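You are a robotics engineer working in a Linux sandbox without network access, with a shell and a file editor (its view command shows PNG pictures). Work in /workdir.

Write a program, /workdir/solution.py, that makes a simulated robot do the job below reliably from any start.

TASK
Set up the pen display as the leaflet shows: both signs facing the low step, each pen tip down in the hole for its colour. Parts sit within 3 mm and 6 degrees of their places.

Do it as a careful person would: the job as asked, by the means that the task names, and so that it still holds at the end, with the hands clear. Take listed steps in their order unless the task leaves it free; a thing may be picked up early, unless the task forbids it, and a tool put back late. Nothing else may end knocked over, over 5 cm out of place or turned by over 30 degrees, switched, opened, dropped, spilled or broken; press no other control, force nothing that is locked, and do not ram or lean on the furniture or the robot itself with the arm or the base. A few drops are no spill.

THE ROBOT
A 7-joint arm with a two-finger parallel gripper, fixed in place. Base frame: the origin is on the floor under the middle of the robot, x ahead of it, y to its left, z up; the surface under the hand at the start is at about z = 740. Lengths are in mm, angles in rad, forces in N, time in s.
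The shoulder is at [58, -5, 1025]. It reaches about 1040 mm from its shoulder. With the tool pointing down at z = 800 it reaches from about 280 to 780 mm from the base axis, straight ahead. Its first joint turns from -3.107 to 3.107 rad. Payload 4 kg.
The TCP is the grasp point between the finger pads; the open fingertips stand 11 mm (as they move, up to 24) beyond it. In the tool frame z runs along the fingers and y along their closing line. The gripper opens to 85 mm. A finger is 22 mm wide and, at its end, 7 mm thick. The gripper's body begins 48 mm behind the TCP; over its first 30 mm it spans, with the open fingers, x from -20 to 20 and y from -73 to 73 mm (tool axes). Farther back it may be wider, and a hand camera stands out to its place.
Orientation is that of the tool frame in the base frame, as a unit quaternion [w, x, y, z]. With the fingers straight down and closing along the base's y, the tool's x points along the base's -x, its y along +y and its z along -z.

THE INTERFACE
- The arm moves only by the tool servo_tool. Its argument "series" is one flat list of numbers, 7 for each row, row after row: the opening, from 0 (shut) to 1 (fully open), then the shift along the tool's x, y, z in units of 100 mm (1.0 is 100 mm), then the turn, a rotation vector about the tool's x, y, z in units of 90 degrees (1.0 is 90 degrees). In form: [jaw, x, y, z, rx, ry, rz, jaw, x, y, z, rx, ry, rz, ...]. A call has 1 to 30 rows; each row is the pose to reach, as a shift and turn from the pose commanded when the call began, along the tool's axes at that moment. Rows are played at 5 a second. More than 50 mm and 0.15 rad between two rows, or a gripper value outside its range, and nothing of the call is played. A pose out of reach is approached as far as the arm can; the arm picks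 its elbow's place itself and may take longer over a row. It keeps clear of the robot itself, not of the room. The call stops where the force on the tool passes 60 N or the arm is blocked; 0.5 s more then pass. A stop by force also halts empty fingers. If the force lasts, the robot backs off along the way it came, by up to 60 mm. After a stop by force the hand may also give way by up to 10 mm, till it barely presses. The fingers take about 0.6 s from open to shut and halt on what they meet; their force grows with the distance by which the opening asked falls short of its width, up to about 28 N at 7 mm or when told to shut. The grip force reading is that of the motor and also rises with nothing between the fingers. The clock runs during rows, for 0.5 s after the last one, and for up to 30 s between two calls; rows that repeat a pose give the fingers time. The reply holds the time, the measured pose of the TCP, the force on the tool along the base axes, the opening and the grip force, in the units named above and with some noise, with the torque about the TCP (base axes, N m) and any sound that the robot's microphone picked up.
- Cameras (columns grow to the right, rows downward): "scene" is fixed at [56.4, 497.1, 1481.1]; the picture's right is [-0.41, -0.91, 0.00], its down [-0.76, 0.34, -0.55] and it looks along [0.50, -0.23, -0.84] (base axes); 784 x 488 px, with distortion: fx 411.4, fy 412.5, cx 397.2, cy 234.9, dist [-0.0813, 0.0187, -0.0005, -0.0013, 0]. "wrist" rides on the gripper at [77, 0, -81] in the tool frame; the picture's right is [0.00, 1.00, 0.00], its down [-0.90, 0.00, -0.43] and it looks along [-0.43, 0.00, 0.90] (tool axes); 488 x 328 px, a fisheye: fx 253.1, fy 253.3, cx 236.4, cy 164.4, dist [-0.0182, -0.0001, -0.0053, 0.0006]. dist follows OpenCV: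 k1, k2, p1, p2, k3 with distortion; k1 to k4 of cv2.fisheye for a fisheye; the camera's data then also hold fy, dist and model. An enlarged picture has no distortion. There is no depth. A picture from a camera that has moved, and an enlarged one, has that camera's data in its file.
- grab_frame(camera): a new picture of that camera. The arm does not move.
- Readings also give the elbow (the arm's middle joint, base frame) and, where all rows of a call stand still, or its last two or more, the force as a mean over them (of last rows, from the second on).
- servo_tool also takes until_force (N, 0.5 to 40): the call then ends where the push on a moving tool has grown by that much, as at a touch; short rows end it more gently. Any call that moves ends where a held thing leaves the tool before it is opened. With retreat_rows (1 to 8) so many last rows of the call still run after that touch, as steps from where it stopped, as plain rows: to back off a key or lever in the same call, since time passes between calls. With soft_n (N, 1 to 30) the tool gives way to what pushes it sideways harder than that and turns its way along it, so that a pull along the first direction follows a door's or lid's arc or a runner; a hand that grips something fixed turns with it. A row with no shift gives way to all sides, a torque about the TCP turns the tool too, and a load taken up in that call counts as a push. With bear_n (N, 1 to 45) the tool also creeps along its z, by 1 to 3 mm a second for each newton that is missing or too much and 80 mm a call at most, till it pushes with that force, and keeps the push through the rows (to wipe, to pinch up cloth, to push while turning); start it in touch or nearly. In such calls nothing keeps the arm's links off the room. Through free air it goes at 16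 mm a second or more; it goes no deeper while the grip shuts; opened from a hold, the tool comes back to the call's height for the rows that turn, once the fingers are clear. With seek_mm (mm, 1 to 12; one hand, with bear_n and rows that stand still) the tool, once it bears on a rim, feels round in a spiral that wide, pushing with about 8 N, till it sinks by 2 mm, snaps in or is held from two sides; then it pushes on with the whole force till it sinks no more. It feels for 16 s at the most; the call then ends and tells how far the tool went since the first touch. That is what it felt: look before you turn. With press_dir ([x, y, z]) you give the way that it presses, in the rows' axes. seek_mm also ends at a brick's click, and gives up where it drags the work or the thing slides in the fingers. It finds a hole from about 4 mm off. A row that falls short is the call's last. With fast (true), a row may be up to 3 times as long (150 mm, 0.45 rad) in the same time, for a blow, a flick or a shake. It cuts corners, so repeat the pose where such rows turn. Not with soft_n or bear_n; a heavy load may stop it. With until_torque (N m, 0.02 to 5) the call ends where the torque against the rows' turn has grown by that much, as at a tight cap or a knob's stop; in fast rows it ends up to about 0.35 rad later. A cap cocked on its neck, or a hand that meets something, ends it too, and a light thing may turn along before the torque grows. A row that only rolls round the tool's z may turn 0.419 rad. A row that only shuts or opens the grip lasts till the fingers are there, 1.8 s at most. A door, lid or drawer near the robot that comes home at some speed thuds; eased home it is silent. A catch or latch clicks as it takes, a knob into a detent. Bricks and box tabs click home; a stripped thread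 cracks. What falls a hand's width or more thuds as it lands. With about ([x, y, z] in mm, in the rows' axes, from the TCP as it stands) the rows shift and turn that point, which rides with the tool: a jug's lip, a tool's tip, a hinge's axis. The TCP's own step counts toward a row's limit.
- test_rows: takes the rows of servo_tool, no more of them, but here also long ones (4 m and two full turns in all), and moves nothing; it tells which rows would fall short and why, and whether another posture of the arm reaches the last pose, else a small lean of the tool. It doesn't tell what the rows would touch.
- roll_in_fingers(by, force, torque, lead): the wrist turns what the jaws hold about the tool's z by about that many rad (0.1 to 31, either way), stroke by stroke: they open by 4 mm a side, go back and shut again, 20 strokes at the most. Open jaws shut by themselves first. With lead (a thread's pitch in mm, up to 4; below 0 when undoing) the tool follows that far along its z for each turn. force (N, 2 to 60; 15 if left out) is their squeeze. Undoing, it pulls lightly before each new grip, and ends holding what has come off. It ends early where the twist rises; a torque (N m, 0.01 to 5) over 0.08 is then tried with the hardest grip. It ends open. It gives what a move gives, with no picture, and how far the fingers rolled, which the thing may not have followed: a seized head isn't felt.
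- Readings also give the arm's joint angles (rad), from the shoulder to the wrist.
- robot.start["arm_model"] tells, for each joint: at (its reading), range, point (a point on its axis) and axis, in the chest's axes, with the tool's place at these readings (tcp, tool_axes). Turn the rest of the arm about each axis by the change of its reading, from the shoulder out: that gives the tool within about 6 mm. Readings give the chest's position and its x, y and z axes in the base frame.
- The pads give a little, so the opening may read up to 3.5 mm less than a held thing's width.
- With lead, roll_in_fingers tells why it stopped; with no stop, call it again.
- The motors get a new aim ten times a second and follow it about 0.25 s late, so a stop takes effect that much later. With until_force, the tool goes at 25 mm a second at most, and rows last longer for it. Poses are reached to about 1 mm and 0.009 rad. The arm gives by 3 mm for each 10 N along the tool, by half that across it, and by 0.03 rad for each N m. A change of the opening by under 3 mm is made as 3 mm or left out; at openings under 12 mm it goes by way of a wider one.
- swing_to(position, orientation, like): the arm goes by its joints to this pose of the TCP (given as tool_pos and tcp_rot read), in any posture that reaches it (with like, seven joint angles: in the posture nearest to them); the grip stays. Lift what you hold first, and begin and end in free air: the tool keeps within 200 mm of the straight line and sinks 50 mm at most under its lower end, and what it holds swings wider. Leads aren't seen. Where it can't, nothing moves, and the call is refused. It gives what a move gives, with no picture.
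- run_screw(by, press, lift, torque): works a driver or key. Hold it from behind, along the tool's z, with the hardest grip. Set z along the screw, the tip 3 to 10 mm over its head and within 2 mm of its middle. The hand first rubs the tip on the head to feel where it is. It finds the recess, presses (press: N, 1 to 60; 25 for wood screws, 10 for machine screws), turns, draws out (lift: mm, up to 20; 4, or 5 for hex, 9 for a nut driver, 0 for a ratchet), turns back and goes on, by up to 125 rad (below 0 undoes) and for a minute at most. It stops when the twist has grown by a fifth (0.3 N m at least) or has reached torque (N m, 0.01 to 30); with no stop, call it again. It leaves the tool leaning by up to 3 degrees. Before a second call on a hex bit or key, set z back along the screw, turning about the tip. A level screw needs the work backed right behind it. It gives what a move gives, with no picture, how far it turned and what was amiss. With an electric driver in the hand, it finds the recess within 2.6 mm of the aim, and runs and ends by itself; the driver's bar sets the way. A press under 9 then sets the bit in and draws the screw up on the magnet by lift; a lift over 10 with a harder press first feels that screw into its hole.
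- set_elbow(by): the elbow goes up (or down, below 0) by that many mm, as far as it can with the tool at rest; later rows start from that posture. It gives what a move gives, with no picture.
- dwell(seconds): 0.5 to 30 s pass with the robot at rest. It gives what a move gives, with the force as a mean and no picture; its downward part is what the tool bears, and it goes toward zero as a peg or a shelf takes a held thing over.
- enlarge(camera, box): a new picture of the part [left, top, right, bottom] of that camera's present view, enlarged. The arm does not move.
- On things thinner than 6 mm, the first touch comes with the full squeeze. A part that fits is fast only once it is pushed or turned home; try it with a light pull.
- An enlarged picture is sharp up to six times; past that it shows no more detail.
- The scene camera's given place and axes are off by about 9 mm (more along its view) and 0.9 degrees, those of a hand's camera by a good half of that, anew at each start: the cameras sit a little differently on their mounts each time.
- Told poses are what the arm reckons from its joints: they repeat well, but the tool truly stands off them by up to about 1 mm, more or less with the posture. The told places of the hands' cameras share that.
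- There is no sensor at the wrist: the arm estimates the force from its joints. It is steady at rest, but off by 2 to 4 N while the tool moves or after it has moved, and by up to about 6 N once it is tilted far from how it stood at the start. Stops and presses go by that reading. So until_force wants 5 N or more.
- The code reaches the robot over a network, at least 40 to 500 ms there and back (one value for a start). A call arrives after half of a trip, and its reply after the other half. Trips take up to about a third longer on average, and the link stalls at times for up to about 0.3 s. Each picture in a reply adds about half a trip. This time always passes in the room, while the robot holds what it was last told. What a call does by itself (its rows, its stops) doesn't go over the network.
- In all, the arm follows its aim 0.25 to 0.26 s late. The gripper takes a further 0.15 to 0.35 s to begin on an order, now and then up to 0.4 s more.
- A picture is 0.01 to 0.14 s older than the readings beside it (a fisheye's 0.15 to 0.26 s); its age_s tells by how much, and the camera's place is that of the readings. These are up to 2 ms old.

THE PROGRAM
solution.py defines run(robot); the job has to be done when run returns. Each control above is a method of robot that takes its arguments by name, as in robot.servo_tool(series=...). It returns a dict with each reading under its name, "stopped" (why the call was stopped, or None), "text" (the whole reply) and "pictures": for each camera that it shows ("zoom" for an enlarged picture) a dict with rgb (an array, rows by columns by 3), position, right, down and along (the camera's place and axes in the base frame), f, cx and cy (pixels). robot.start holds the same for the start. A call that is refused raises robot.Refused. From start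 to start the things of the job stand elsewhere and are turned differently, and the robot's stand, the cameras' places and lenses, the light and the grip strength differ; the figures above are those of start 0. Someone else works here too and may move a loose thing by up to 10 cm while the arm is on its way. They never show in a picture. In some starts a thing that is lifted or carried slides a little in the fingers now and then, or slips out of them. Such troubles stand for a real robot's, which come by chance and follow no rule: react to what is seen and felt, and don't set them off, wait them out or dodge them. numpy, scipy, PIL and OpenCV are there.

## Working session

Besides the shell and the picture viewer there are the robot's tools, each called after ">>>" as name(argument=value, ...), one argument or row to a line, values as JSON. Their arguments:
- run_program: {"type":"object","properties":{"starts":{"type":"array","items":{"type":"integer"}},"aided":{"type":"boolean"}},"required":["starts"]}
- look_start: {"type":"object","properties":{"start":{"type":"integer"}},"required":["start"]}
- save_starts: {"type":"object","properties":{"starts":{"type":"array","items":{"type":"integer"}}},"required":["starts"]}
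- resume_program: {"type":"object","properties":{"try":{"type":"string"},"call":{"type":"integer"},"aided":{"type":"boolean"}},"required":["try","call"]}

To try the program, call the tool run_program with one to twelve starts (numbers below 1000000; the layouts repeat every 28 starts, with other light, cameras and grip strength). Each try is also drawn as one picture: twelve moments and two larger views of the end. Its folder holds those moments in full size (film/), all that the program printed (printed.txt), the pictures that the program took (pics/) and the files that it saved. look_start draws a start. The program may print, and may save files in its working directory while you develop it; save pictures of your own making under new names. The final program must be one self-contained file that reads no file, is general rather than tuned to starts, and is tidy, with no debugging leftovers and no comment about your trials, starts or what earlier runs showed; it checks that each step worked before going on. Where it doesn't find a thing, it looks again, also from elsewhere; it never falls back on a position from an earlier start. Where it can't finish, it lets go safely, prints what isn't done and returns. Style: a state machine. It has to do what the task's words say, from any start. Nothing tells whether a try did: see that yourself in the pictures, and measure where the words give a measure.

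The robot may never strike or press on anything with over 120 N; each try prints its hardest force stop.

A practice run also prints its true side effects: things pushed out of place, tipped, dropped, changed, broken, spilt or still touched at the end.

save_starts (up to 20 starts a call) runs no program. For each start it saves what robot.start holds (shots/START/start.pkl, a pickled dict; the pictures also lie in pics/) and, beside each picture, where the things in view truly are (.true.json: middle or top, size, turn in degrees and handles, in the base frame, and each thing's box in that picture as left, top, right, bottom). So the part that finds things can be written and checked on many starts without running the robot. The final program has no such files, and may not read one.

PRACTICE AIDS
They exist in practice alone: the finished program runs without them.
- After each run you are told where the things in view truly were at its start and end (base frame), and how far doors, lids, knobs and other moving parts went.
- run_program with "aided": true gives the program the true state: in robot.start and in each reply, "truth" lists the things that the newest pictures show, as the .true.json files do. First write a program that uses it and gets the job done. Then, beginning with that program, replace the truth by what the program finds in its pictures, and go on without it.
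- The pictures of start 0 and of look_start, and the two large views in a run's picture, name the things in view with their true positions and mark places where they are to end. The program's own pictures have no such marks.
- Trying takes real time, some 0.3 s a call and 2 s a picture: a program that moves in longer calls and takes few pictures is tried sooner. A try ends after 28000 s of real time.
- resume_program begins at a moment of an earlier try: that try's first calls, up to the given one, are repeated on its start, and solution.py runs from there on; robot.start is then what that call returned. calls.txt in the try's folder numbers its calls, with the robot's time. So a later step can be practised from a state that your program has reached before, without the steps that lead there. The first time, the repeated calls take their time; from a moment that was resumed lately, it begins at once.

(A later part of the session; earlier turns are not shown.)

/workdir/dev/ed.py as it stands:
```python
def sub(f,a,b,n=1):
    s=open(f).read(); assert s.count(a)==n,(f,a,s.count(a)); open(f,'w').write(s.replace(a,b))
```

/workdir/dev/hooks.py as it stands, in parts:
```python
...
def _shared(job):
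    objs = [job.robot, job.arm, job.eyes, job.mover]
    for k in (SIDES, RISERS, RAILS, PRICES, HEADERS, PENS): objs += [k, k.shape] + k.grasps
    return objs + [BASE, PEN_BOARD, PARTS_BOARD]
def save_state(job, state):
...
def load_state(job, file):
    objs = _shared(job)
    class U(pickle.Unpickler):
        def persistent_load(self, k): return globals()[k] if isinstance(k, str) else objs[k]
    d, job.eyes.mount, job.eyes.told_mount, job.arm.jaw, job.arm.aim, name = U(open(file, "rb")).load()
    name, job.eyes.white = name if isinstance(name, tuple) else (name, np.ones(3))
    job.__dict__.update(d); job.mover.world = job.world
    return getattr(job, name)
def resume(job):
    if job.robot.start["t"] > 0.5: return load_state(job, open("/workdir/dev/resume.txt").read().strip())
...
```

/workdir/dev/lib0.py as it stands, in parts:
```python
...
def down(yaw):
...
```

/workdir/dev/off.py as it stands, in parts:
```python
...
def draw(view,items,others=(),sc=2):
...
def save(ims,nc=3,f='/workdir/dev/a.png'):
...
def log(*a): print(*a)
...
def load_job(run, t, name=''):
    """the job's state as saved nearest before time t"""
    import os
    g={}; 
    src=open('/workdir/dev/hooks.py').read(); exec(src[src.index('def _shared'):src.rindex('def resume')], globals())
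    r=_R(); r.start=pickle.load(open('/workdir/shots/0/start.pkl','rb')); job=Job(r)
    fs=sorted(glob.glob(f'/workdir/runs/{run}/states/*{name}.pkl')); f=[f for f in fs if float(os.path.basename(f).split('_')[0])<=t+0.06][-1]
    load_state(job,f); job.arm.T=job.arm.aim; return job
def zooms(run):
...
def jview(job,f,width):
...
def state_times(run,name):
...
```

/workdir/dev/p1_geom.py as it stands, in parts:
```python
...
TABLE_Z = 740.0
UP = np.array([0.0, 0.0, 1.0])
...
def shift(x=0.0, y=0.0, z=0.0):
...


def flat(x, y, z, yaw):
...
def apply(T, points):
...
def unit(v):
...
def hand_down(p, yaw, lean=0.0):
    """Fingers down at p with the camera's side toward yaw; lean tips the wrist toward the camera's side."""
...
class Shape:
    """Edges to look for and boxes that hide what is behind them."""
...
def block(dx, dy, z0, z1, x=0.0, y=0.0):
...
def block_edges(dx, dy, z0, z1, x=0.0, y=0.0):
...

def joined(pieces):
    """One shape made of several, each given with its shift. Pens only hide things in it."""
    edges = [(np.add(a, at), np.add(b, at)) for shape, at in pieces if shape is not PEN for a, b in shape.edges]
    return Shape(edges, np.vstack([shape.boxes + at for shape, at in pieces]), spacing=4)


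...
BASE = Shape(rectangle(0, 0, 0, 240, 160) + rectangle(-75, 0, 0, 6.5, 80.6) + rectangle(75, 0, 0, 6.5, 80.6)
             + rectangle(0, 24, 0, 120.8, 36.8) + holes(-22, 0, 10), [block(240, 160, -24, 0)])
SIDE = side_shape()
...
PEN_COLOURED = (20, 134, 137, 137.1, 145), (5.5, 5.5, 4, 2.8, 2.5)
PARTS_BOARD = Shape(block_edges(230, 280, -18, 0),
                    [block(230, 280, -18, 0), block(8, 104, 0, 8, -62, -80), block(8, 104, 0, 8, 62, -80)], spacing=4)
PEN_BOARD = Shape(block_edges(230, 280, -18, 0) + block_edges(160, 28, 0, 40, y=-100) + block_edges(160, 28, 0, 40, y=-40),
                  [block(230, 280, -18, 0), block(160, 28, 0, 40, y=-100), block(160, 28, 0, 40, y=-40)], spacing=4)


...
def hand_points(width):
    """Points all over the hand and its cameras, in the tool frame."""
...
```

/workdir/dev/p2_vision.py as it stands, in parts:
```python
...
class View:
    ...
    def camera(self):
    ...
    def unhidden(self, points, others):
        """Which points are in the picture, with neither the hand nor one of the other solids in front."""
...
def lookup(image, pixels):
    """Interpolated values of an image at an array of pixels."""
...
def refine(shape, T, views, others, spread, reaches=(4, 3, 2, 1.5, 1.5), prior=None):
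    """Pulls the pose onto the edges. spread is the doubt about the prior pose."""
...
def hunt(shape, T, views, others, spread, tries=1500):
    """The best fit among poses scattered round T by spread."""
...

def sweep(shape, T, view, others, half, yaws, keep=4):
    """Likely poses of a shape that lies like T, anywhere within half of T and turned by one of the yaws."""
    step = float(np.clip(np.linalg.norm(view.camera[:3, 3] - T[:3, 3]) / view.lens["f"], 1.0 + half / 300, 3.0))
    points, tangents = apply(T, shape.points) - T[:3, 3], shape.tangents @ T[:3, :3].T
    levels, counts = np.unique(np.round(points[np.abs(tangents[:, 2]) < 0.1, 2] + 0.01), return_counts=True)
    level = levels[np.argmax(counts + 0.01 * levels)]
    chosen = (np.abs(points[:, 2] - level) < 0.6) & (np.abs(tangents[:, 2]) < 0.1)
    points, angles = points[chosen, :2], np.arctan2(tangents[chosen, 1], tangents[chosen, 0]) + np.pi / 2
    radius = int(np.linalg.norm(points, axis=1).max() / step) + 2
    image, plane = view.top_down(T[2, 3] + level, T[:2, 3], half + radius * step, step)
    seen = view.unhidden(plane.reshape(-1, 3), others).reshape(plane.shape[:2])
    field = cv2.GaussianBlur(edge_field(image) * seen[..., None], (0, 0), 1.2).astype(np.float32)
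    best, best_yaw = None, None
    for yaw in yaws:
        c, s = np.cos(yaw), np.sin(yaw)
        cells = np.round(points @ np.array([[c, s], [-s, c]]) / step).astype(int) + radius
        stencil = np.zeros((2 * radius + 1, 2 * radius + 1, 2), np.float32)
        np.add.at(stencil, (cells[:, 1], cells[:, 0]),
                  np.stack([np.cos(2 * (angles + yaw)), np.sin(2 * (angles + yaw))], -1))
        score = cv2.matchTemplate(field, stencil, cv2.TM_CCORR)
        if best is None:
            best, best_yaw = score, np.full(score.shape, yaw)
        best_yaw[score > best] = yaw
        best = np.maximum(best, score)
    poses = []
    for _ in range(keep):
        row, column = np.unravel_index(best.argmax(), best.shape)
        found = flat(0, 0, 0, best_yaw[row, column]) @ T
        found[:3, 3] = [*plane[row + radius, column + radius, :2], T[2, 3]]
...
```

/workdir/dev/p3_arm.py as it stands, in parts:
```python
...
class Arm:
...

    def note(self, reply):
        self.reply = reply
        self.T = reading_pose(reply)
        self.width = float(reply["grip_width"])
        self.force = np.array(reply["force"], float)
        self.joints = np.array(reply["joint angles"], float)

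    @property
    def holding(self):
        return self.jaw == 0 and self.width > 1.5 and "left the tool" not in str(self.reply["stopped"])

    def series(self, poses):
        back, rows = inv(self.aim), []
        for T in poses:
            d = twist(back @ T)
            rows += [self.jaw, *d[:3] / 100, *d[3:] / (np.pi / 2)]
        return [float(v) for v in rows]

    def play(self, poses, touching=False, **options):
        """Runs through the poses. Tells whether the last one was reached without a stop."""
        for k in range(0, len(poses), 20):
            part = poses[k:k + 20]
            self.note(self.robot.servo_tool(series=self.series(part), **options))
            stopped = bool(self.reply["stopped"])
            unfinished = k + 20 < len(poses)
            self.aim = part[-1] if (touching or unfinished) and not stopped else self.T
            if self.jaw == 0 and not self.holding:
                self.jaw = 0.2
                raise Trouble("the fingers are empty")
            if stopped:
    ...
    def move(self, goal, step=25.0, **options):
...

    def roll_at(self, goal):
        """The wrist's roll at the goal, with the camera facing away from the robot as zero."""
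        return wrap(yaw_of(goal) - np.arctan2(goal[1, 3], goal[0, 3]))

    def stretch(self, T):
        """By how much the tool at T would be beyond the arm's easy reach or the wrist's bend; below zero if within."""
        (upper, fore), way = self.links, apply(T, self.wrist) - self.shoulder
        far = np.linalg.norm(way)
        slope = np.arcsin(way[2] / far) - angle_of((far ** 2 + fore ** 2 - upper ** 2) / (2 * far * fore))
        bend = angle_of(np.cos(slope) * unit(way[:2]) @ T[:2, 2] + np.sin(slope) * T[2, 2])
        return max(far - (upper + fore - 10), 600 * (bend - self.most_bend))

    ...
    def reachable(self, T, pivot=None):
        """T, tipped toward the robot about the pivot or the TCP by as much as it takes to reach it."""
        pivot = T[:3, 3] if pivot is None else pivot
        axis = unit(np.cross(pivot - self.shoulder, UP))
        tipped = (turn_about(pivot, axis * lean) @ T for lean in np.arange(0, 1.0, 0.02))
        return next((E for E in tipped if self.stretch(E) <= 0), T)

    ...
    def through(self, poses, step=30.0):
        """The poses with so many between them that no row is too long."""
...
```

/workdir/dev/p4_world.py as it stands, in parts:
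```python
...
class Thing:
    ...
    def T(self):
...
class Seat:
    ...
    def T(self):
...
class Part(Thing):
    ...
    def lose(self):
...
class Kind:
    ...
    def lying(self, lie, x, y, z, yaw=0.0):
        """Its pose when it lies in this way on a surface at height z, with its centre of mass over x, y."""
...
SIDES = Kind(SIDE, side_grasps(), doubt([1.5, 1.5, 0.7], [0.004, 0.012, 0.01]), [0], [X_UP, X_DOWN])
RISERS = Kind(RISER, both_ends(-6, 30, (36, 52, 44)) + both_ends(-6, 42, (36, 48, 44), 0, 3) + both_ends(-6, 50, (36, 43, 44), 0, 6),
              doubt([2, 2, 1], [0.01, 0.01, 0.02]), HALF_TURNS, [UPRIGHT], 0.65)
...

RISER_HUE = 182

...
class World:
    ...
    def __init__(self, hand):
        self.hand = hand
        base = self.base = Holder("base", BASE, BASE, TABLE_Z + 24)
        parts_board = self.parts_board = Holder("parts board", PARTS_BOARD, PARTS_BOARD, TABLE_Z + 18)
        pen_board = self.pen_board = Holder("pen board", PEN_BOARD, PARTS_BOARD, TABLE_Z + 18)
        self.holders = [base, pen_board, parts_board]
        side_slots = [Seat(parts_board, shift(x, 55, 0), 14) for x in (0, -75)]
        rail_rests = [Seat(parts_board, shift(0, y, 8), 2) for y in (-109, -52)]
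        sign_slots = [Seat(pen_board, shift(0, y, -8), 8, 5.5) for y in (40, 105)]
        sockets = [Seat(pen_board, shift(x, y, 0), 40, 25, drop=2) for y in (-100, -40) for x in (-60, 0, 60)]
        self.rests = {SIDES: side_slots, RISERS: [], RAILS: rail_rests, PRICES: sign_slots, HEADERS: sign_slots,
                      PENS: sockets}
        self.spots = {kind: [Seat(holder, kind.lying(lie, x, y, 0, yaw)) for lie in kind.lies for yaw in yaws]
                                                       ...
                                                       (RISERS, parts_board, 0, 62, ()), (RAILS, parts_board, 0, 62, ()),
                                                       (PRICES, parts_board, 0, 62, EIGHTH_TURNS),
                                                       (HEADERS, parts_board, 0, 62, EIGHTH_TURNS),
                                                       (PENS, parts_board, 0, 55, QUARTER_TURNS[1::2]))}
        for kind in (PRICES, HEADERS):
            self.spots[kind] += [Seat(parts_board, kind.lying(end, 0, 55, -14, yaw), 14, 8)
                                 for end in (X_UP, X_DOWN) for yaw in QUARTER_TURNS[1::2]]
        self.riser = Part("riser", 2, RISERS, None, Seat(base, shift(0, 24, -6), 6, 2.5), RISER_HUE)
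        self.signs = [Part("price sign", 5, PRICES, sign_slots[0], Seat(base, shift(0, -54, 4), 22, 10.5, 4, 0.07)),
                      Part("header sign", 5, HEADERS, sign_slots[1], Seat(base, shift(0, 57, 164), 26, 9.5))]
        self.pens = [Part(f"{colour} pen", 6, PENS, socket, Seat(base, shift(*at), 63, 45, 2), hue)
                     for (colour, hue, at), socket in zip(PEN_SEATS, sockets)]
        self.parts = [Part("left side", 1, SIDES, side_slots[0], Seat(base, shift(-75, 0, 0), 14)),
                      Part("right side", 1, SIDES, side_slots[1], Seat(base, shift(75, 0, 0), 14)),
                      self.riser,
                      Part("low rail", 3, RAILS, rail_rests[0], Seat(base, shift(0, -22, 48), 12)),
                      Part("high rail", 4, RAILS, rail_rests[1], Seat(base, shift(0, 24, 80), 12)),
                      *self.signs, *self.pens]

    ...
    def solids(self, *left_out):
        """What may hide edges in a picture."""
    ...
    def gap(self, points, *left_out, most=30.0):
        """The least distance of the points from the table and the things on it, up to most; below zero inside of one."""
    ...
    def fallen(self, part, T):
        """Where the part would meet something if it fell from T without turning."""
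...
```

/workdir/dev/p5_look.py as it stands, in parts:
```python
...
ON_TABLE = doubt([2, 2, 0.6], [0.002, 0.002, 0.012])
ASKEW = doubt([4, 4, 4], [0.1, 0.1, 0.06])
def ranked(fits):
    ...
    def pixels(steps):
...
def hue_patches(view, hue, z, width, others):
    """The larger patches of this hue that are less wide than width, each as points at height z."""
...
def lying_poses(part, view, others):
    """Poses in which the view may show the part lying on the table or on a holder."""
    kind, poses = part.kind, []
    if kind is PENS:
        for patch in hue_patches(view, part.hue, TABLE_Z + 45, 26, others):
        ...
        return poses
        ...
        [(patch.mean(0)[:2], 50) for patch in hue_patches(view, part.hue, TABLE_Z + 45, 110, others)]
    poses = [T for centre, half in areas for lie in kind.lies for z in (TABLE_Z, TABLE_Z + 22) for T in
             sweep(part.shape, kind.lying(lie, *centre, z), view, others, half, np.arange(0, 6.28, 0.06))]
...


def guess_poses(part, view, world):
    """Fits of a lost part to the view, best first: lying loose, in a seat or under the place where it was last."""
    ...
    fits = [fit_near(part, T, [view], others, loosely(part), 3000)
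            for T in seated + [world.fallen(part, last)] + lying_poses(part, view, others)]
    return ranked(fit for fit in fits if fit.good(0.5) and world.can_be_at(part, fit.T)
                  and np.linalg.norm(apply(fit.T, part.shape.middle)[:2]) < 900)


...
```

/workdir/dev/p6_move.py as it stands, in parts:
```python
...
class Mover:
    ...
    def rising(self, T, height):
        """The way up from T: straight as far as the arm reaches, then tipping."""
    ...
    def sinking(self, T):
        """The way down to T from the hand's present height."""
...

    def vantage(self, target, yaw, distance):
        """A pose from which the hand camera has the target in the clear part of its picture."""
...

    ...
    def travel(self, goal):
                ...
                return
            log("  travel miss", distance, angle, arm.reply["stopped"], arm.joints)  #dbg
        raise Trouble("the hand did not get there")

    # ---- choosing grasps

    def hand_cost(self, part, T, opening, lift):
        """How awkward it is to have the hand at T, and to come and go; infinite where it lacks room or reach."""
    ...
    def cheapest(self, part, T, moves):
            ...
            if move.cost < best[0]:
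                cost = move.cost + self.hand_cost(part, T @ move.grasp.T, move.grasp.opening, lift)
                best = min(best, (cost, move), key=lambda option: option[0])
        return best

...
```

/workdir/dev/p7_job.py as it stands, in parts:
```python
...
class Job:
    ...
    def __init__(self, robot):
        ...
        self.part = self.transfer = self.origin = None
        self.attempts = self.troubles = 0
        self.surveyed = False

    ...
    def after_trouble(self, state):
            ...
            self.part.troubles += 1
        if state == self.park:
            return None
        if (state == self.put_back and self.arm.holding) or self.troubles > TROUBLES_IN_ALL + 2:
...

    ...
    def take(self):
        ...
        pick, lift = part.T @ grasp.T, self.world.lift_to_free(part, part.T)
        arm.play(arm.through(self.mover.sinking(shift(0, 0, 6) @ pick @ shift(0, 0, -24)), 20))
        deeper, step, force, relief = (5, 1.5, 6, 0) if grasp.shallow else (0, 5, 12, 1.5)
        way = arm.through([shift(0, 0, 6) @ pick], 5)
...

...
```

View /workdir/dev/a.png

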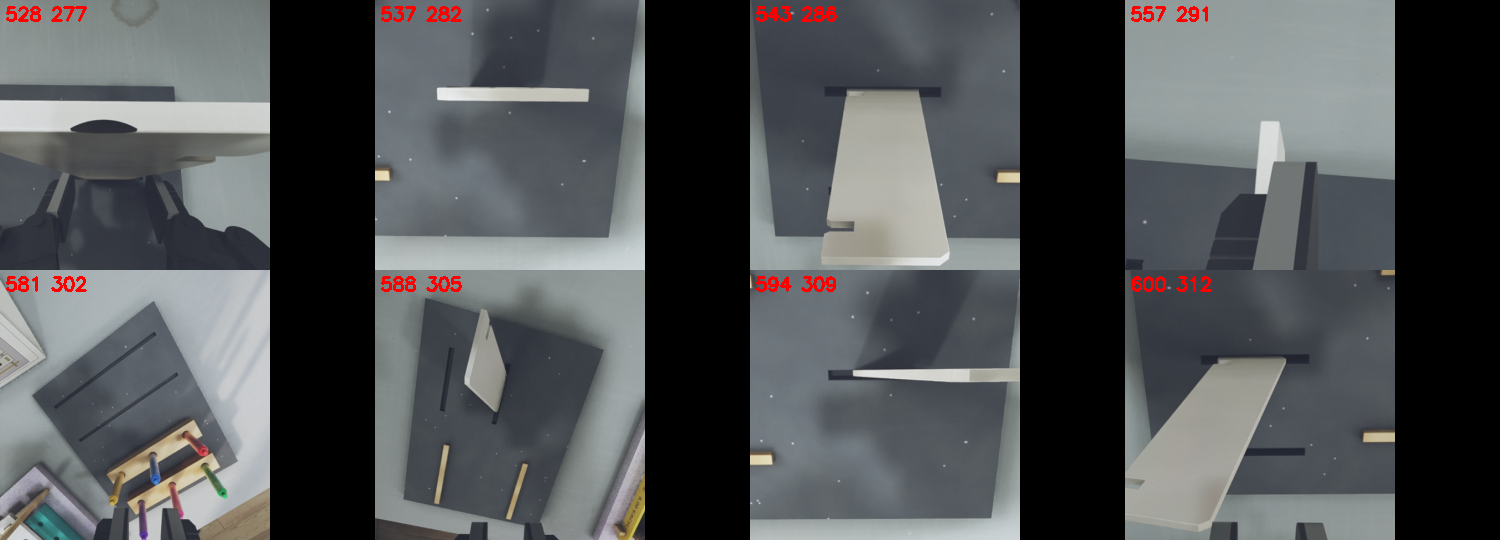

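```bash
cd /workdir/dev && python3 - <<'E'
from ed import sub
sub('p3_arm.py','''        """By how much the tool at T would be beyond the arm's easy reach or the wrist's bend; below zero if within."""''',
'''        """How far out of easy reach T is: too far, too near or with the wrist bent too much. Below zero if it is within."""''')
sub('p3_arm.py','''        return max(far - (upper + fore - 10), 600 * (bend - self.most_bend))''',
'''        near = max(265 - np.linalg.norm(way[:2]), 300 - far)
        return max(far - (upper + fore - 10), 4 * near, 600 * (bend - self.most_bend))''')
sub('p3_arm.py','''        """T, tipped toward the robot about the pivot or the TCP by as much as it takes to reach it."""''',
'''        """T, tipped toward or away from the robot, about the pivot or the TCP, by as much as it takes to reach it."""''')
sub('p3_arm.py','''for lean in np.arange(0, 1.0, 0.02))''','''for step in np.arange(0, 1.0, 0.02) for lean in (step, -step))''')
sub('p3_arm.py','''    def roll_at(self, goal):''','''    @property
    def twisted(self):
        return self.joints[1] < -0.4 or abs(self.joints[2]) > 1.6

    def unwind(self):
        """Swings into the usual posture, with the hand high and pointing down."""
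        out = unit((self.T[:3, 3] - self.shoulder) * (1, 1, 0))
        bearing = float(np.arctan2(out[1], out[0]))
        goal = hand_down([*(self.shoulder + 420 * out)[:2], TABLE_Z + 400], bearing)
        self.note(self.robot.swing_to(position=goal[:3, 3].tolist(), like=[bearing, 0.3, 0, 1.5, 0, 1.3, 0],
                                      orientation=np.roll(Rotation.from_matrix(goal[:3, :3]).as_quat(), 1).tolist()))
        self.aim = self.T
        log("  unwound", self.joints)  #dbg

    def roll_at(self, goal):''')
sub('p6_move.py','''            log("  travel miss", distance, angle, arm.reply["stopped"], arm.joints)  #dbg
''','''            log("  travel miss", distance, angle, arm.reply["stopped"], arm.joints)  #dbg
            if arm.twisted:
                arm.play(arm.through(self.rising(arm.aim, TABLE_Z + 380 - arm.aim[2, 3])))
                arm.unwind()
''')
sub('p6_move.py','''    def vantage(self''','''    def run_up(self, pick, opening):
        """A pose behind a grasp that the hand can come straight down to, past the part itself."""
        def room(T):
            return min(self.world.gap(apply(T, hand_points(opening)) + h * UP, most=2) for h in range(0, 140, 10))

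        return max((shift(0, 0, 6) @ pick @ shift(0, 0, -back) for back in (24, 36, 48)), key=room)

    def vantage(self''')
sub('p7_job.py','''        arm.play(arm.through(self.mover.sinking(shift(0, 0, 6) @ pick @ shift(0, 0, -24)), 20))
''','''        arm.play(arm.through(self.mover.sinking(self.mover.run_up(pick, grasp.opening)), 20))
''')
sub('p6_move.py','''                cost = move.cost + self.hand_cost(part, T @ move.grasp.T, move.grasp.opening, lift)
''','''                cost = move.cost + self.hand_cost(part, T @ move.grasp.T, move.grasp.opening, lift)
                cost += 4 * part.failed_grasps.count(move.grasp)
''')
sub('p4_world.py','''        self.troubles = 0
''','''        self.troubles, self.failed_grasps = 0, []
''')
sub('p7_job.py','''        if state == self.park:
''','''        if state in (self.approach, self.take):
            self.part.failed_grasps.append(self.transfer.grasp)
        if state == self.park:
''')
sub('p1_geom.py','''PARTS_BOARD = Shape(block_edges(230, 280, -18, 0),
                    [block(230, 280, -18, 0), block(8, 104, 0, 8, -62, -80), block(8, 104, 0, 8, 62, -80)], spacing=4)
PEN_BOARD = Shape(block_edges(230, 280, -18, 0) + block_edges(160, 28, 0, 40, y=-100) + block_edges(160, 28, 0, 40, y=-40),
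                  [block(230, 280, -18, 0), block(160, 28, 0, 40, y=-100), block(160, 28, 0, 40, y=-40)], spacing=4)
''','''BOARD = board()
PARTS_BOARD = board((8, 104, 0, 8, -62, -80), (8, 104, 0, 8, 62, -80))
PEN_BOARD = board((160, 28, 0, 40, 0, -100), (160, 28, 0, 40, 0, -40))
''')
sub('p1_geom.py','''def joined(pieces):''','''def board(*fittings):
    blocks = [(230, 280, -18, 0), *fittings]
    return Shape([edge for sizes in blocks for edge in block_edges(*sizes)], [block(*sizes) for sizes in blocks], spacing=4)


def joined(pieces):''')
sub('p4_world.py','PARTS_BOARD, PARTS_BOARD,','PARTS_BOARD, BOARD,')
sub('p4_world.py','PEN_BOARD, PARTS_BOARD,','PEN_BOARD, BOARD,')
sub('hooks.py','[BASE, PEN_BOARD, PARTS_BOARD]','[BASE, PEN_BOARD, PARTS_BOARD, BOARD]')
sub('hooks.py','''job.mover.world = job.world
''','''job.mover.world = job.world
    for p in job.world.parts: p.__dict__.setdefault("failed_grasps", [])
''')
sub('p5_look.py','''np.linalg.norm(apply(fit.T, part.shape.middle)[:2]) < 900)''','''330 < np.linalg.norm(apply(fit.T, part.shape.middle)[:2]) < 900)''')
sub('p5_look.py','''for z in (TABLE_Z, TABLE_Z + 22) for T in''','''for z in TABLE_Z + np.array([0, 22, 54]) for T in''')
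sub('p5_look.py','''seated + [world.fallen(part, last)]''','''seated + [last, world.fallen(part, last)]''')
E
cat > t.py <<'E'
from off import *
run='030_start107'; job=load_job(run,568.5); Z=zooms(run)
v=jview(job,min(Z,key=lambda z:abs(z[0]-588))[1],16)
f=hunt(PARTS_BOARD,flat(240.3,555,758,2.335-np.pi),[v],[],ON_TABLE); print(f.share,f.count)
g=hunt(PARTS_BOARD,flat(240.3,555,758,2.335),[v],[],ON_TABLE); print(g.share,g.count)
ims=[draw(v,[(PARTS_BOARD,f.T)],sc=1.6)]
run='030_start108'; job=load_job(run,148.5,'search'); part=job.part; part.lose()
W=sorted(glob.glob(f'/workdir/runs/{run}/pics/*_wrist.png'))[4:9]
for w in W:
    v=jview(job,w,16); t=time.time(); G=guess_poses(part,v,job.world)
    print(w[-14:],round(time.time()-t),[(apply(g.T,SIDE.middle).round().tolist(),round(g.share,2),g.count) for g in G[:4]])
    if len(ims)<2: ims.append(draw(v,[(SIDE,g.T) for g in G[:2]],sc=1.6))
save(ims,2)
E
python3 t.py
```

```text
0.6206088992974239 265
0.5599022004889975 229
/032_wrist.png 28 [([237.0, 569.0, 845.0], 0.9, 329)]
/072_wrist.png 23 [([-214.0, 456.0, 764.0], 0.76, 167), ([255.0, 602.0, 766.0], 0.5, 173), ([235.0, 577.0, 843.0], 0.52, 109)]
/096_wrist.png 22 [([229.0, 578.0, 841.0], 0.66, 158)]
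/104_wrist.png 32 [([157.0, 464.0, 800.0], 0.54, 225), ([405.0, 395.0, 765.0], 0.51, 228), ([399.0, 290.0, 853.0], 0.6, 48)]
/112_wrist.png 32 [([392.0, 283.0, 843.0], 0.77, 242), ([365.0, 52.0, 792.0], 0.71, 226), ([455.0, 363.0, 792.0], 0.57, 249), ([345.0, 32.0, 756.0], 0.51, 231)]
```

View /workdir/dev/a.png

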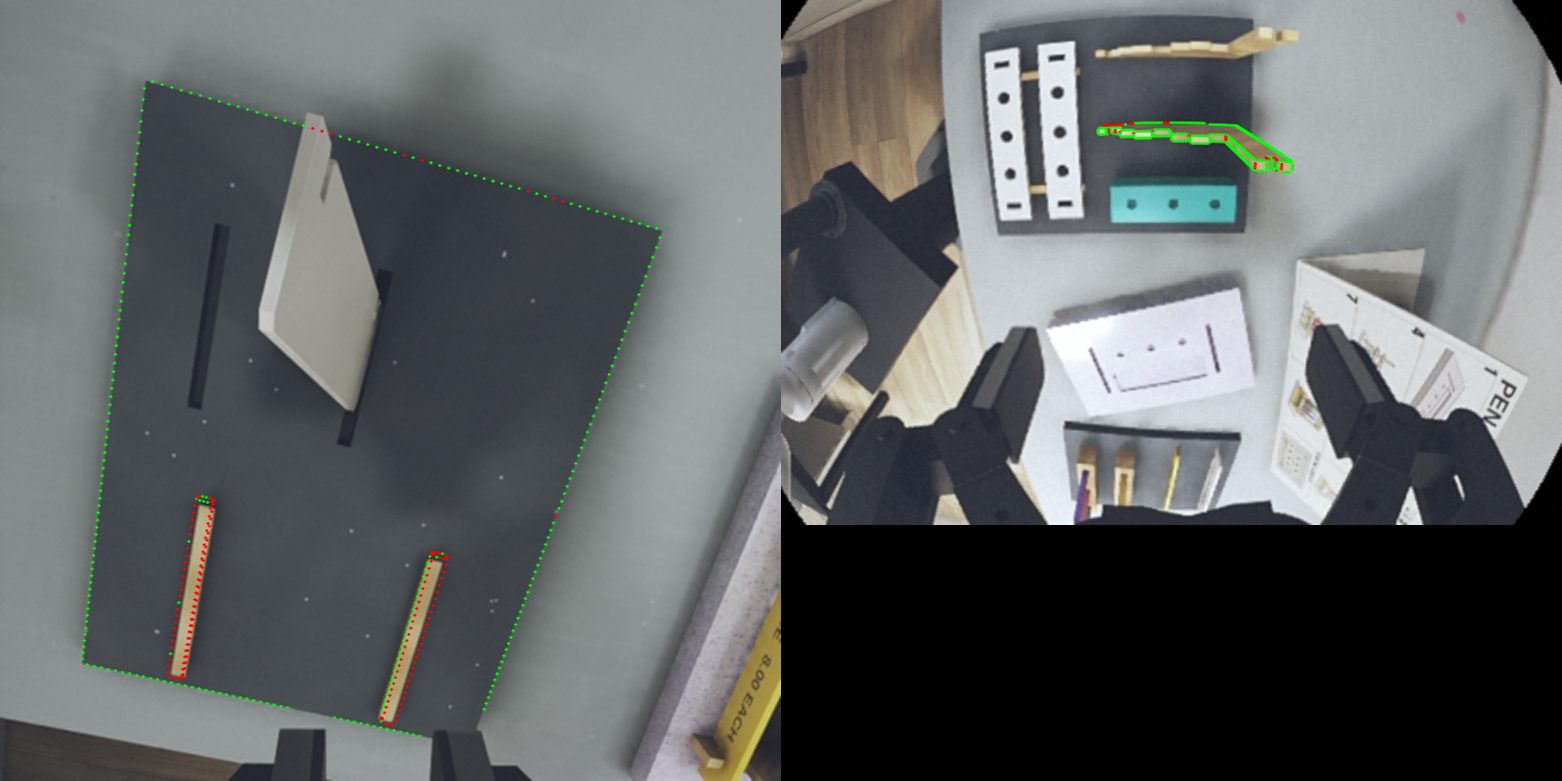

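```bash
cd /workdir/dev && cat > t.py <<'E'
from off import *
run='030_start107'; job=load_job(run,568.5); Z=zooms(run)
v=jview(job,min(Z,key=lambda z:abs(z[0]-588))[1],16)
res=[]
for w in (5,6,7):
  for x in (61,62,63):
    for L,y in ((100,-80),(100,-81),(98,-81),(96,-80)):
        S=board((w,L,0,8,-x,y),(w,L,0,8,x,y)); f=refine(S,flat(240.3,555,758,2.335-np.pi),[v],[],ON_TABLE); res.append((round(f.share,3),w,x,L,y))
print(sorted(res)[::-1][:5])
run='030_start108'; job=load_job(run,148.5,'search'); part=job.part; part.lose()
W=sorted(glob.glob(f'/workdir/runs/{run}/pics/*_wrist.png'))[5:7]; ims=[]
for w in W:
    v=jview(job,w,16); others=job.world.solids(part)
    P=[]
    for lie in SIDES.lies:
        for z in TABLE_Z+np.array([0,22,54]):
            for T in sweep(SIDE,SIDES.lying(lie,*v.camera[:2,3],z),v,others,330,np.arange(0,6.28,0.06)):
                f=refine(SIDE,T,[v],others,ASKEW); P.append(f)
                if np.linalg.norm(apply(T,SIDE.middle)[:2]-(359,444))<40: print(lie,z,apply(T,SIDE.middle),round(f.share,2),f.count)
    print([round(f.share,2) for f in ranked(P)[:8]])
    ims.append(draw(v,[(SIDE,f.T) for f in ranked(P)[:4]],sc=1.6))
save(ims,2)
E
python3 t.py
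```

```text
[(0.836, 7, 61, 100, -80), (0.815, 7, 61, 100, -81), (0.814, 7, 61, 98, -81), (0.8, 7, 61, 96, -80), (0.777, 6, 61, 100, -80)]
[0.95, 0.94, 0.74, 0.45, 0.5, 0.46, 0.45, 0.43]
[0.62, 0.61, 0.35, 0.34, 0.33, 0.32, 0.32, 0.32]
```

View /workdir/dev/a.png

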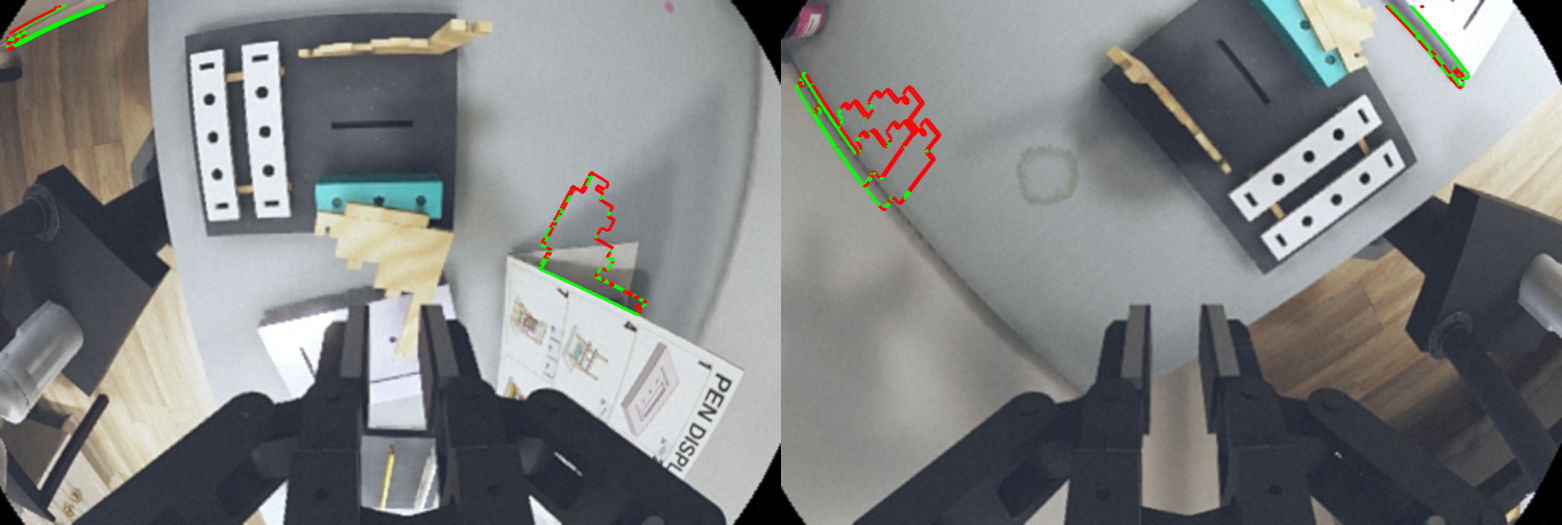

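```bash
cd /workdir/dev && cat rec_test.py | head -50; grep -l "search" ../runs/02[5-9]*/log.txt ../runs/03*/log.txt | while read f; do echo -n "$(dirname $f | xargs basename): "; grep -E "^\[.*search" $f | tail -n +2 | head -4 | tr '\n' ';'; echo; done | grep search
```

```text
from off import *
import off
off.log=lambda *a: None
class R: pass
def setup(i,upto):
    r=R(); r.start=pickle.load(open(f'/workdir/shots/{i}/start.pkl','rb'))
    A=Arm(r); W=true_world(i,A); M=Mover(A,W)
    for p in W.parts:
        if p.name==upto: return A,W,M,p
        p.sit(p.seat,p.seat.local)
def route(A,W,M,p):
    out=[]
    for k in range(4):
        t=M.plan(p)
        if t is None: return out+['NONE']
        out.append(f"{t.seat.holder.name[:5]}{'/slot' if t.seat.sink and t.seat is not p.seat else ''} c{t.cost:.0f}")
        if t.seat is p.seat: return out
        p.rest_on(None,t.T)
    return out
if __name__=='__main__':
  for i in map(int,sys.argv[1:]):
    A,W,M,p=setup(i,'price sign'); p.rest_on(None,W.pen_board.T@p.kind.lying(Y_UP,0,55,0))
    t0=time.time()
    for k,moves in enumerate(M.routes(p,p.kind.grasps)):
        print(i,k,len(moves),[(m.seat.holder.name[:5],m.seat.sink,round(m.cost),m.grasp.width) for m in moves][:30],round(time.time()-t0,1))
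025_start17: [308] search high rail;
025_start22: [539] search purple pen;[767] search purple pen;[812] search purple pen;
025_start23: [132] search riser;[190] search riser;[364] search right side;[505] search right side;
025_start25: [396] search header sign;
025_start45: [775] search price sign;[819] search price sign;[1003] search price sign;
025_start51: [139] search riser;
026_start101: [394] search header sign;[521] search green pen;[635] search green pen;[700] search green pen;
026_start102: [127] search left side;[232] search right side;
026_start103: [333] search price sign;[454] search header sign;
026_start104: [212] search riser;[314] search low rail;[410] search high rail;
026_start105: [465] search blue pen;[603] search blue pen;[729] search blue pen;[774] search blue pen;
026_start22: [686] search pink pen;
026_start23: [307] search price sign;
029_start101: [485] search green pen;[633] search purple pen;[869] search gold pen;[1184] search pink pen;
029_start105: [484] search blue pen;[667] search purple pen;[864] search red pen;[1023] search pink pen;
029_start23: [281] search high rail;
030_start101: [485] search green pen;[758] search purple pen;[907] search gold pen;
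030_start105: [511] search blue pen;
030_start106: [234] search riser;[535] search green pen;[814] search blue pen;[864] search blue pen;
030_start107: [321] search price sign;[449] search header sign;[600] search header sign;[708] search header sign;
030_start108: [148] search left side;[379] search left side;[594] search left side;
```

```bash
cd /workdir/dev && cp p2_vision.py /tmp/p2_old.py && python3 - <<'E'
from ed import sub
sub('p2_vision.py','''    """Likely poses of a shape that lies like T, anywhere within half of T and turned by one of the yaws."""''',
'''    """Likely poses of a shape that lies like T, anywhere within half of T and turned by one of the yaws.

    Its edges along and across must both agree with the picture, so that one long line is not enough."""''')
sub('p2_vision.py','''        stencil = np.zeros((2 * radius + 1, 2 * radius + 1, 2), np.float32)
        np.add.at(stencil, (cells[:, 1], cells[:, 0]),
                  np.stack([np.cos(2 * (angles + yaw)), np.sin(2 * (angles + yaw))], -1))
        score = cv2.matchTemplate(field, stencil, cv2.TM_CCORR)
''','''        stencils = np.zeros((2, 2 * radius + 1, 2 * radius + 1, 2), np.float32)
        np.add.at(stencils, (across, cells[:, 1], cells[:, 0]),
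                  np.stack([np.cos(2 * (angles + yaw)), np.sin(2 * (angles + yaw))], -1))
        score = np.prod([np.maximum(cv2.matchTemplate(field, stencil, cv2.TM_CCORR), 0) for stencil in stencils], 0)
''')
sub('p2_vision.py','''    radius = int(np.linalg.norm(points, axis=1).max() / step) + 2
''','''    across = (np.cos(2 * (angles - angles[0])) < 0).astype(int)
    radius = int(np.linalg.norm(points, axis=1).max() / step) + 2
''')
sub('p1_geom.py','board((8, 104, 0, 8, -62, -80), (8, 104, 0, 8, 62, -80))','board((7, 100, 0, 8, -61, -80), (7, 100, 0, 8, 61, -80))')
E
cat >> off.py <<'E'
def wides(run):
    times=[float(l.split()[1]) for l in open(f'/workdir/runs/{run}/calls.txt') if 'grab_frame' in l]
    files=sorted(glob.glob(f'/workdir/runs/{run}/pics/*_wrist.png')+glob.glob(f'/workdir/runs/{run}/pics/*_scene.png'), key=lambda f:int(f.split('/')[-1].split('_')[0]))[2:]
    return list(zip(times,files))
E
cat > t.py <<'E'
from off import *
import off
new=sweep; g={}; s=open('/tmp/p2_old.py').read(); exec(s[s.index('def sweep'):].replace('def sweep','def old'),off.__dict__)
for run,t0,t1,true in (('030_start108',148.5,360,(359,444,785)),('030_start107',321.5,345,None),('030_start107',449.5,470,None),('029_start23',281.5,300,None)):
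    job=load_job(run,t0,'search'); part=job.part; part.lose()
    if true is None: true=load_job(run,[t for t in state_times(run,'take') if t>t0][0],'take').part.centre
    for t,w in wides(run):
        if not t0<t<t1: continue
        v=jview(job,w,16); row=[]
        for off.sweep in (off.old,new):
            tt=time.time(); G=guess_poses(part,v,job.world)
            row.append(([(round(np.linalg.norm(apply(g.T,part.shape.middle)-true)),round(g.share,2)) for g in G[:4]],round(time.time()-tt)))
        print(run,part.name,t,v.unhidden(np.array([true],float),[]),*row,sep=' | ',flush=True)
E
timeout 570 python3 t.py
```

```text
030_start108 | left side | 153.8 | [ True] | ([(574, 0.76), (190, 0.5), (191, 0.52)], 20) | ([(224, 0.59), (190, 0.5), (191, 0.52)], 27)
030_start108 | left side | 219.9 | [False] | ([(195, 0.66)], 21) | ([(195, 0.66), (253, 0.59), (206, 0.52), (214, 0.51)], 35)
030_start108 | left side | 247.2 | [ True] | ([(204, 0.54), (70, 0.51), (173, 0.6)], 19) | ([(3, 0.78), (203, 0.75), (197, 0.72), (196, 0.59)], 35)
030_start108 | left side | 278.3 | [False] | ([(174, 0.77), (392, 0.71), (126, 0.57), (413, 0.51)], 21) | ([(174, 0.77), (126, 0.57), (125, 0.57)], 33)
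030_start108 | left side | 330.6 | [ True] | ([(191, 0.52)], 25) | ([(180, 0.51), (191, 0.52), (74, 0.52)], 35)
030_start107 | price sign | 325.7 | [ True] | ([(2, 0.99), (91, 0.69), (91, 0.69), (94, 0.68)], 19) | ([(2, 0.99), (191, 0.79), (191, 0.78), (180, 0.74)], 29)
030_start107 | header sign | 453.9 | [ True] | ([(7, 0.99), (7, 0.99), (10, 0.98), (7, 0.83)], 16) | ([(7, 0.99), (7, 0.99), (7, 0.83), (7, 0.82)], 28)
029_start23 | high rail | 283.0 | [ True] | ([(1, 1.0), (1, 1.0), (0, 0.99), (2, 0.99)], 9) | ([(1, 1.0), (0, 0.99), (2, 0.99), (2, 0.99)], 20)
```

```bash
cd /workdir/dev && python3 - <<'E'
from ed import sub
sub('p5_look.py','''    areas = [(view.camera[:2, 3], 330)] if part.hue is None else \\
        [(patch.mean(0)[:2], 50) for patch in hue_patches(view, part.hue, TABLE_Z + 45, 110, others)]
''','''    areas = [] if kind is RISERS else [(view.camera[:2, 3], 330)]
    if part.hue:
        areas += [(patch.mean(0)[:2], 50) for patch in hue_patches(view, part.hue, TABLE_Z + 45, 110, others)]
''')
sub('p4_world.py','RISER_HUE = 182','SIDE_HUE, RISER_HUE, PRICE_HUE = 39, 182, 51')
sub('p4_world.py','22, 10.5, 4, 0.07)),','22, 10.5, 4, 0.07), PRICE_HUE),')
sub('p4_world.py','shift(-75, 0, 0), 14)),','shift(-75, 0, 0), 14), SIDE_HUE),')
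sub('p4_world.py','shift(75, 0, 0), 14)),','shift(75, 0, 0), 14), SIDE_HUE),')
E
cat > t.py <<'E'
from off import *
import off
for run,t0,t1,true,hue in (('030_start108',148.5,360,(359,444,785),39),('030_start107',321.5,345,None,51)):
    job=load_job(run,t0,'search'); part=job.part; part.lose(); part.hue=hue
    if true is None: true=load_job(run,[t for t in state_times(run,'take') if t>t0][0],'take').part.centre
    for t,w in wides(run):
        if not t0<t<t1: continue
        v=jview(job,w,16); row=[]
        if not v.unhidden(np.array([true],float),[])[0]: continue
        print(cv2.cvtColor(lookup(v.soft,v.pixels(np.array([true],float)))[None]/255,cv2.COLOR_RGB2HSV),[(round(np.linalg.norm(p.mean(0)[:2]-true[:2])),len(p)) for p in hue_patches(v,hue,TABLE_Z+45,110,job.world.solids(part))])
        tt=time.time(); G=guess_poses(part,v,job.world)
        row.append(([(round(np.linalg.norm(apply(g.T,part.shape.middle)-true)),round(g.share,2)) for g in G[:4]],round(time.time()-tt)))
        print(run,part.name,t,*row,sep=' | ',flush=True)
E
timeout 570 python3 t.py
```

```text
[[[220.854   0.06    0.385]]] [(391, 4407), (61, 1119), (404, 639), (528, 216), (423, 170)]
030_start108 | left side | 153.8 | ([(2, 0.86), (170, 0.62), (421, 0.52), (179, 0.56)], 68)
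[[[226.102   0.068   0.47 ]]] [(509, 4297), (656, 2307), (319, 597), (605, 277), (64, 236)]
030_start108 | left side | 247.2 | ([(3, 0.78), (3, 0.78), (203, 0.75), (173, 0.6)], 100)
[[[199.388   0.022   0.529]]] [(343, 3846), (57, 563), (312, 480), (380, 161), (245, 106)]
030_start108 | left side | 330.6 | ([(3, 0.91), (181, 0.57), (191, 0.52)], 89)
[[[52.212  0.085  0.851]]] [(292, 432), (525, 135)]
030_start107 | price sign | 325.7 | ([(2, 0.99), (191, 0.79), (191, 0.78), (180, 0.74)], 32)
```

```bash
cd /workdir/dev && wc -l p*.py hooks.py && cat mk.sh && cat mode.txt && cat faults.txt && ls /workdir /workdir/runs | head -80
```

```text
   233 p1_geom.py
   258 p2_vision.py
   216 p3_arm.py
   312 p4_world.py
   180 p5_look.py
   181 p6_move.py
   538 p7_job.py
    34 pen_test.py
    29 plan_test.py
    91 hooks.py
  2072 total
#!/bin/bash
# mk.sh        -> development build (with log lines);  mk.sh final -> clean build
cd /workdir/dev
if [ "$1" = final ]; then cat p[0-9]_*.py | grep -v '#dbg' > ../solution.py
else cat p[0-9]_*.py dbg.py $1 > ../solution.py; fi
python3 -m py_compile ../solution.py
faults
{101: {"green pen": (0,.3), "purple pen": (0,.45), "gold pen": (0,.25)},
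 102: {"left side": (0,.3), "right side": (0,.4), "until": 1},
 103: {"price sign": (0,.3), "header sign": (0,.35), "until": 5},
 104: {"riser": (0,.4), "low rail": (0,.35), "high rail": (0,.5), "until": 4},
 105: {"blue pen": (0,.6), "red pen": (0,.35), "pink pen": (0,.8)},
 106: {"green pen": (0,.55), "blue pen": (0,.65), "gold pen": (0,.5)},
 107: {"price sign": (0,.5), "header sign": (0,.55), "until": 5},
 108: {"left side": (0,.55), "right side": (0,.65), "until": 1},
 109: {"price sign": (0,.42), "header sign": (0,.45), "until": 5},
 110: {"left side": (0,.45), "right side": (0,.8), "until": 1},
}
/workdir:
__pycache__
dev
dev_bak1
dev_bak2
dev_bak3
dev_bak4_mid
dev_bak5
dev_bak6
pics
runs
shots
solution.py
start0

/workdir/runs:
002_start1
004_start0
005_start0
006_start0
007_start0
008_start0
009_start0
009_start21
009_start5
010_start5
011_start0
011_start21
011_start5
012_start0
012_start5
013_start10
013_start11
013_start12
013_start13
013_start14
013_start2
013_start3
013_start4
013_start6
013_start7
013_start8
013_start9
014_start16
014_start24
014_start28
014_start44
014_start8
015_start1
015_start2
016_start15
016_start17
016_start18
016_start19
016_start20
016_start22
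016_start23
016_start25
016_start26
016_start27
017_start25
018_start25
019_start25
020_start10
020_start18
020_start3
021_start3
022_start17
022_start19
022_start20
022_start22
022_start23
022_start25
023_start0
024_start0
025_start17
025_start22
025_start23
025_start25
025_start45
```

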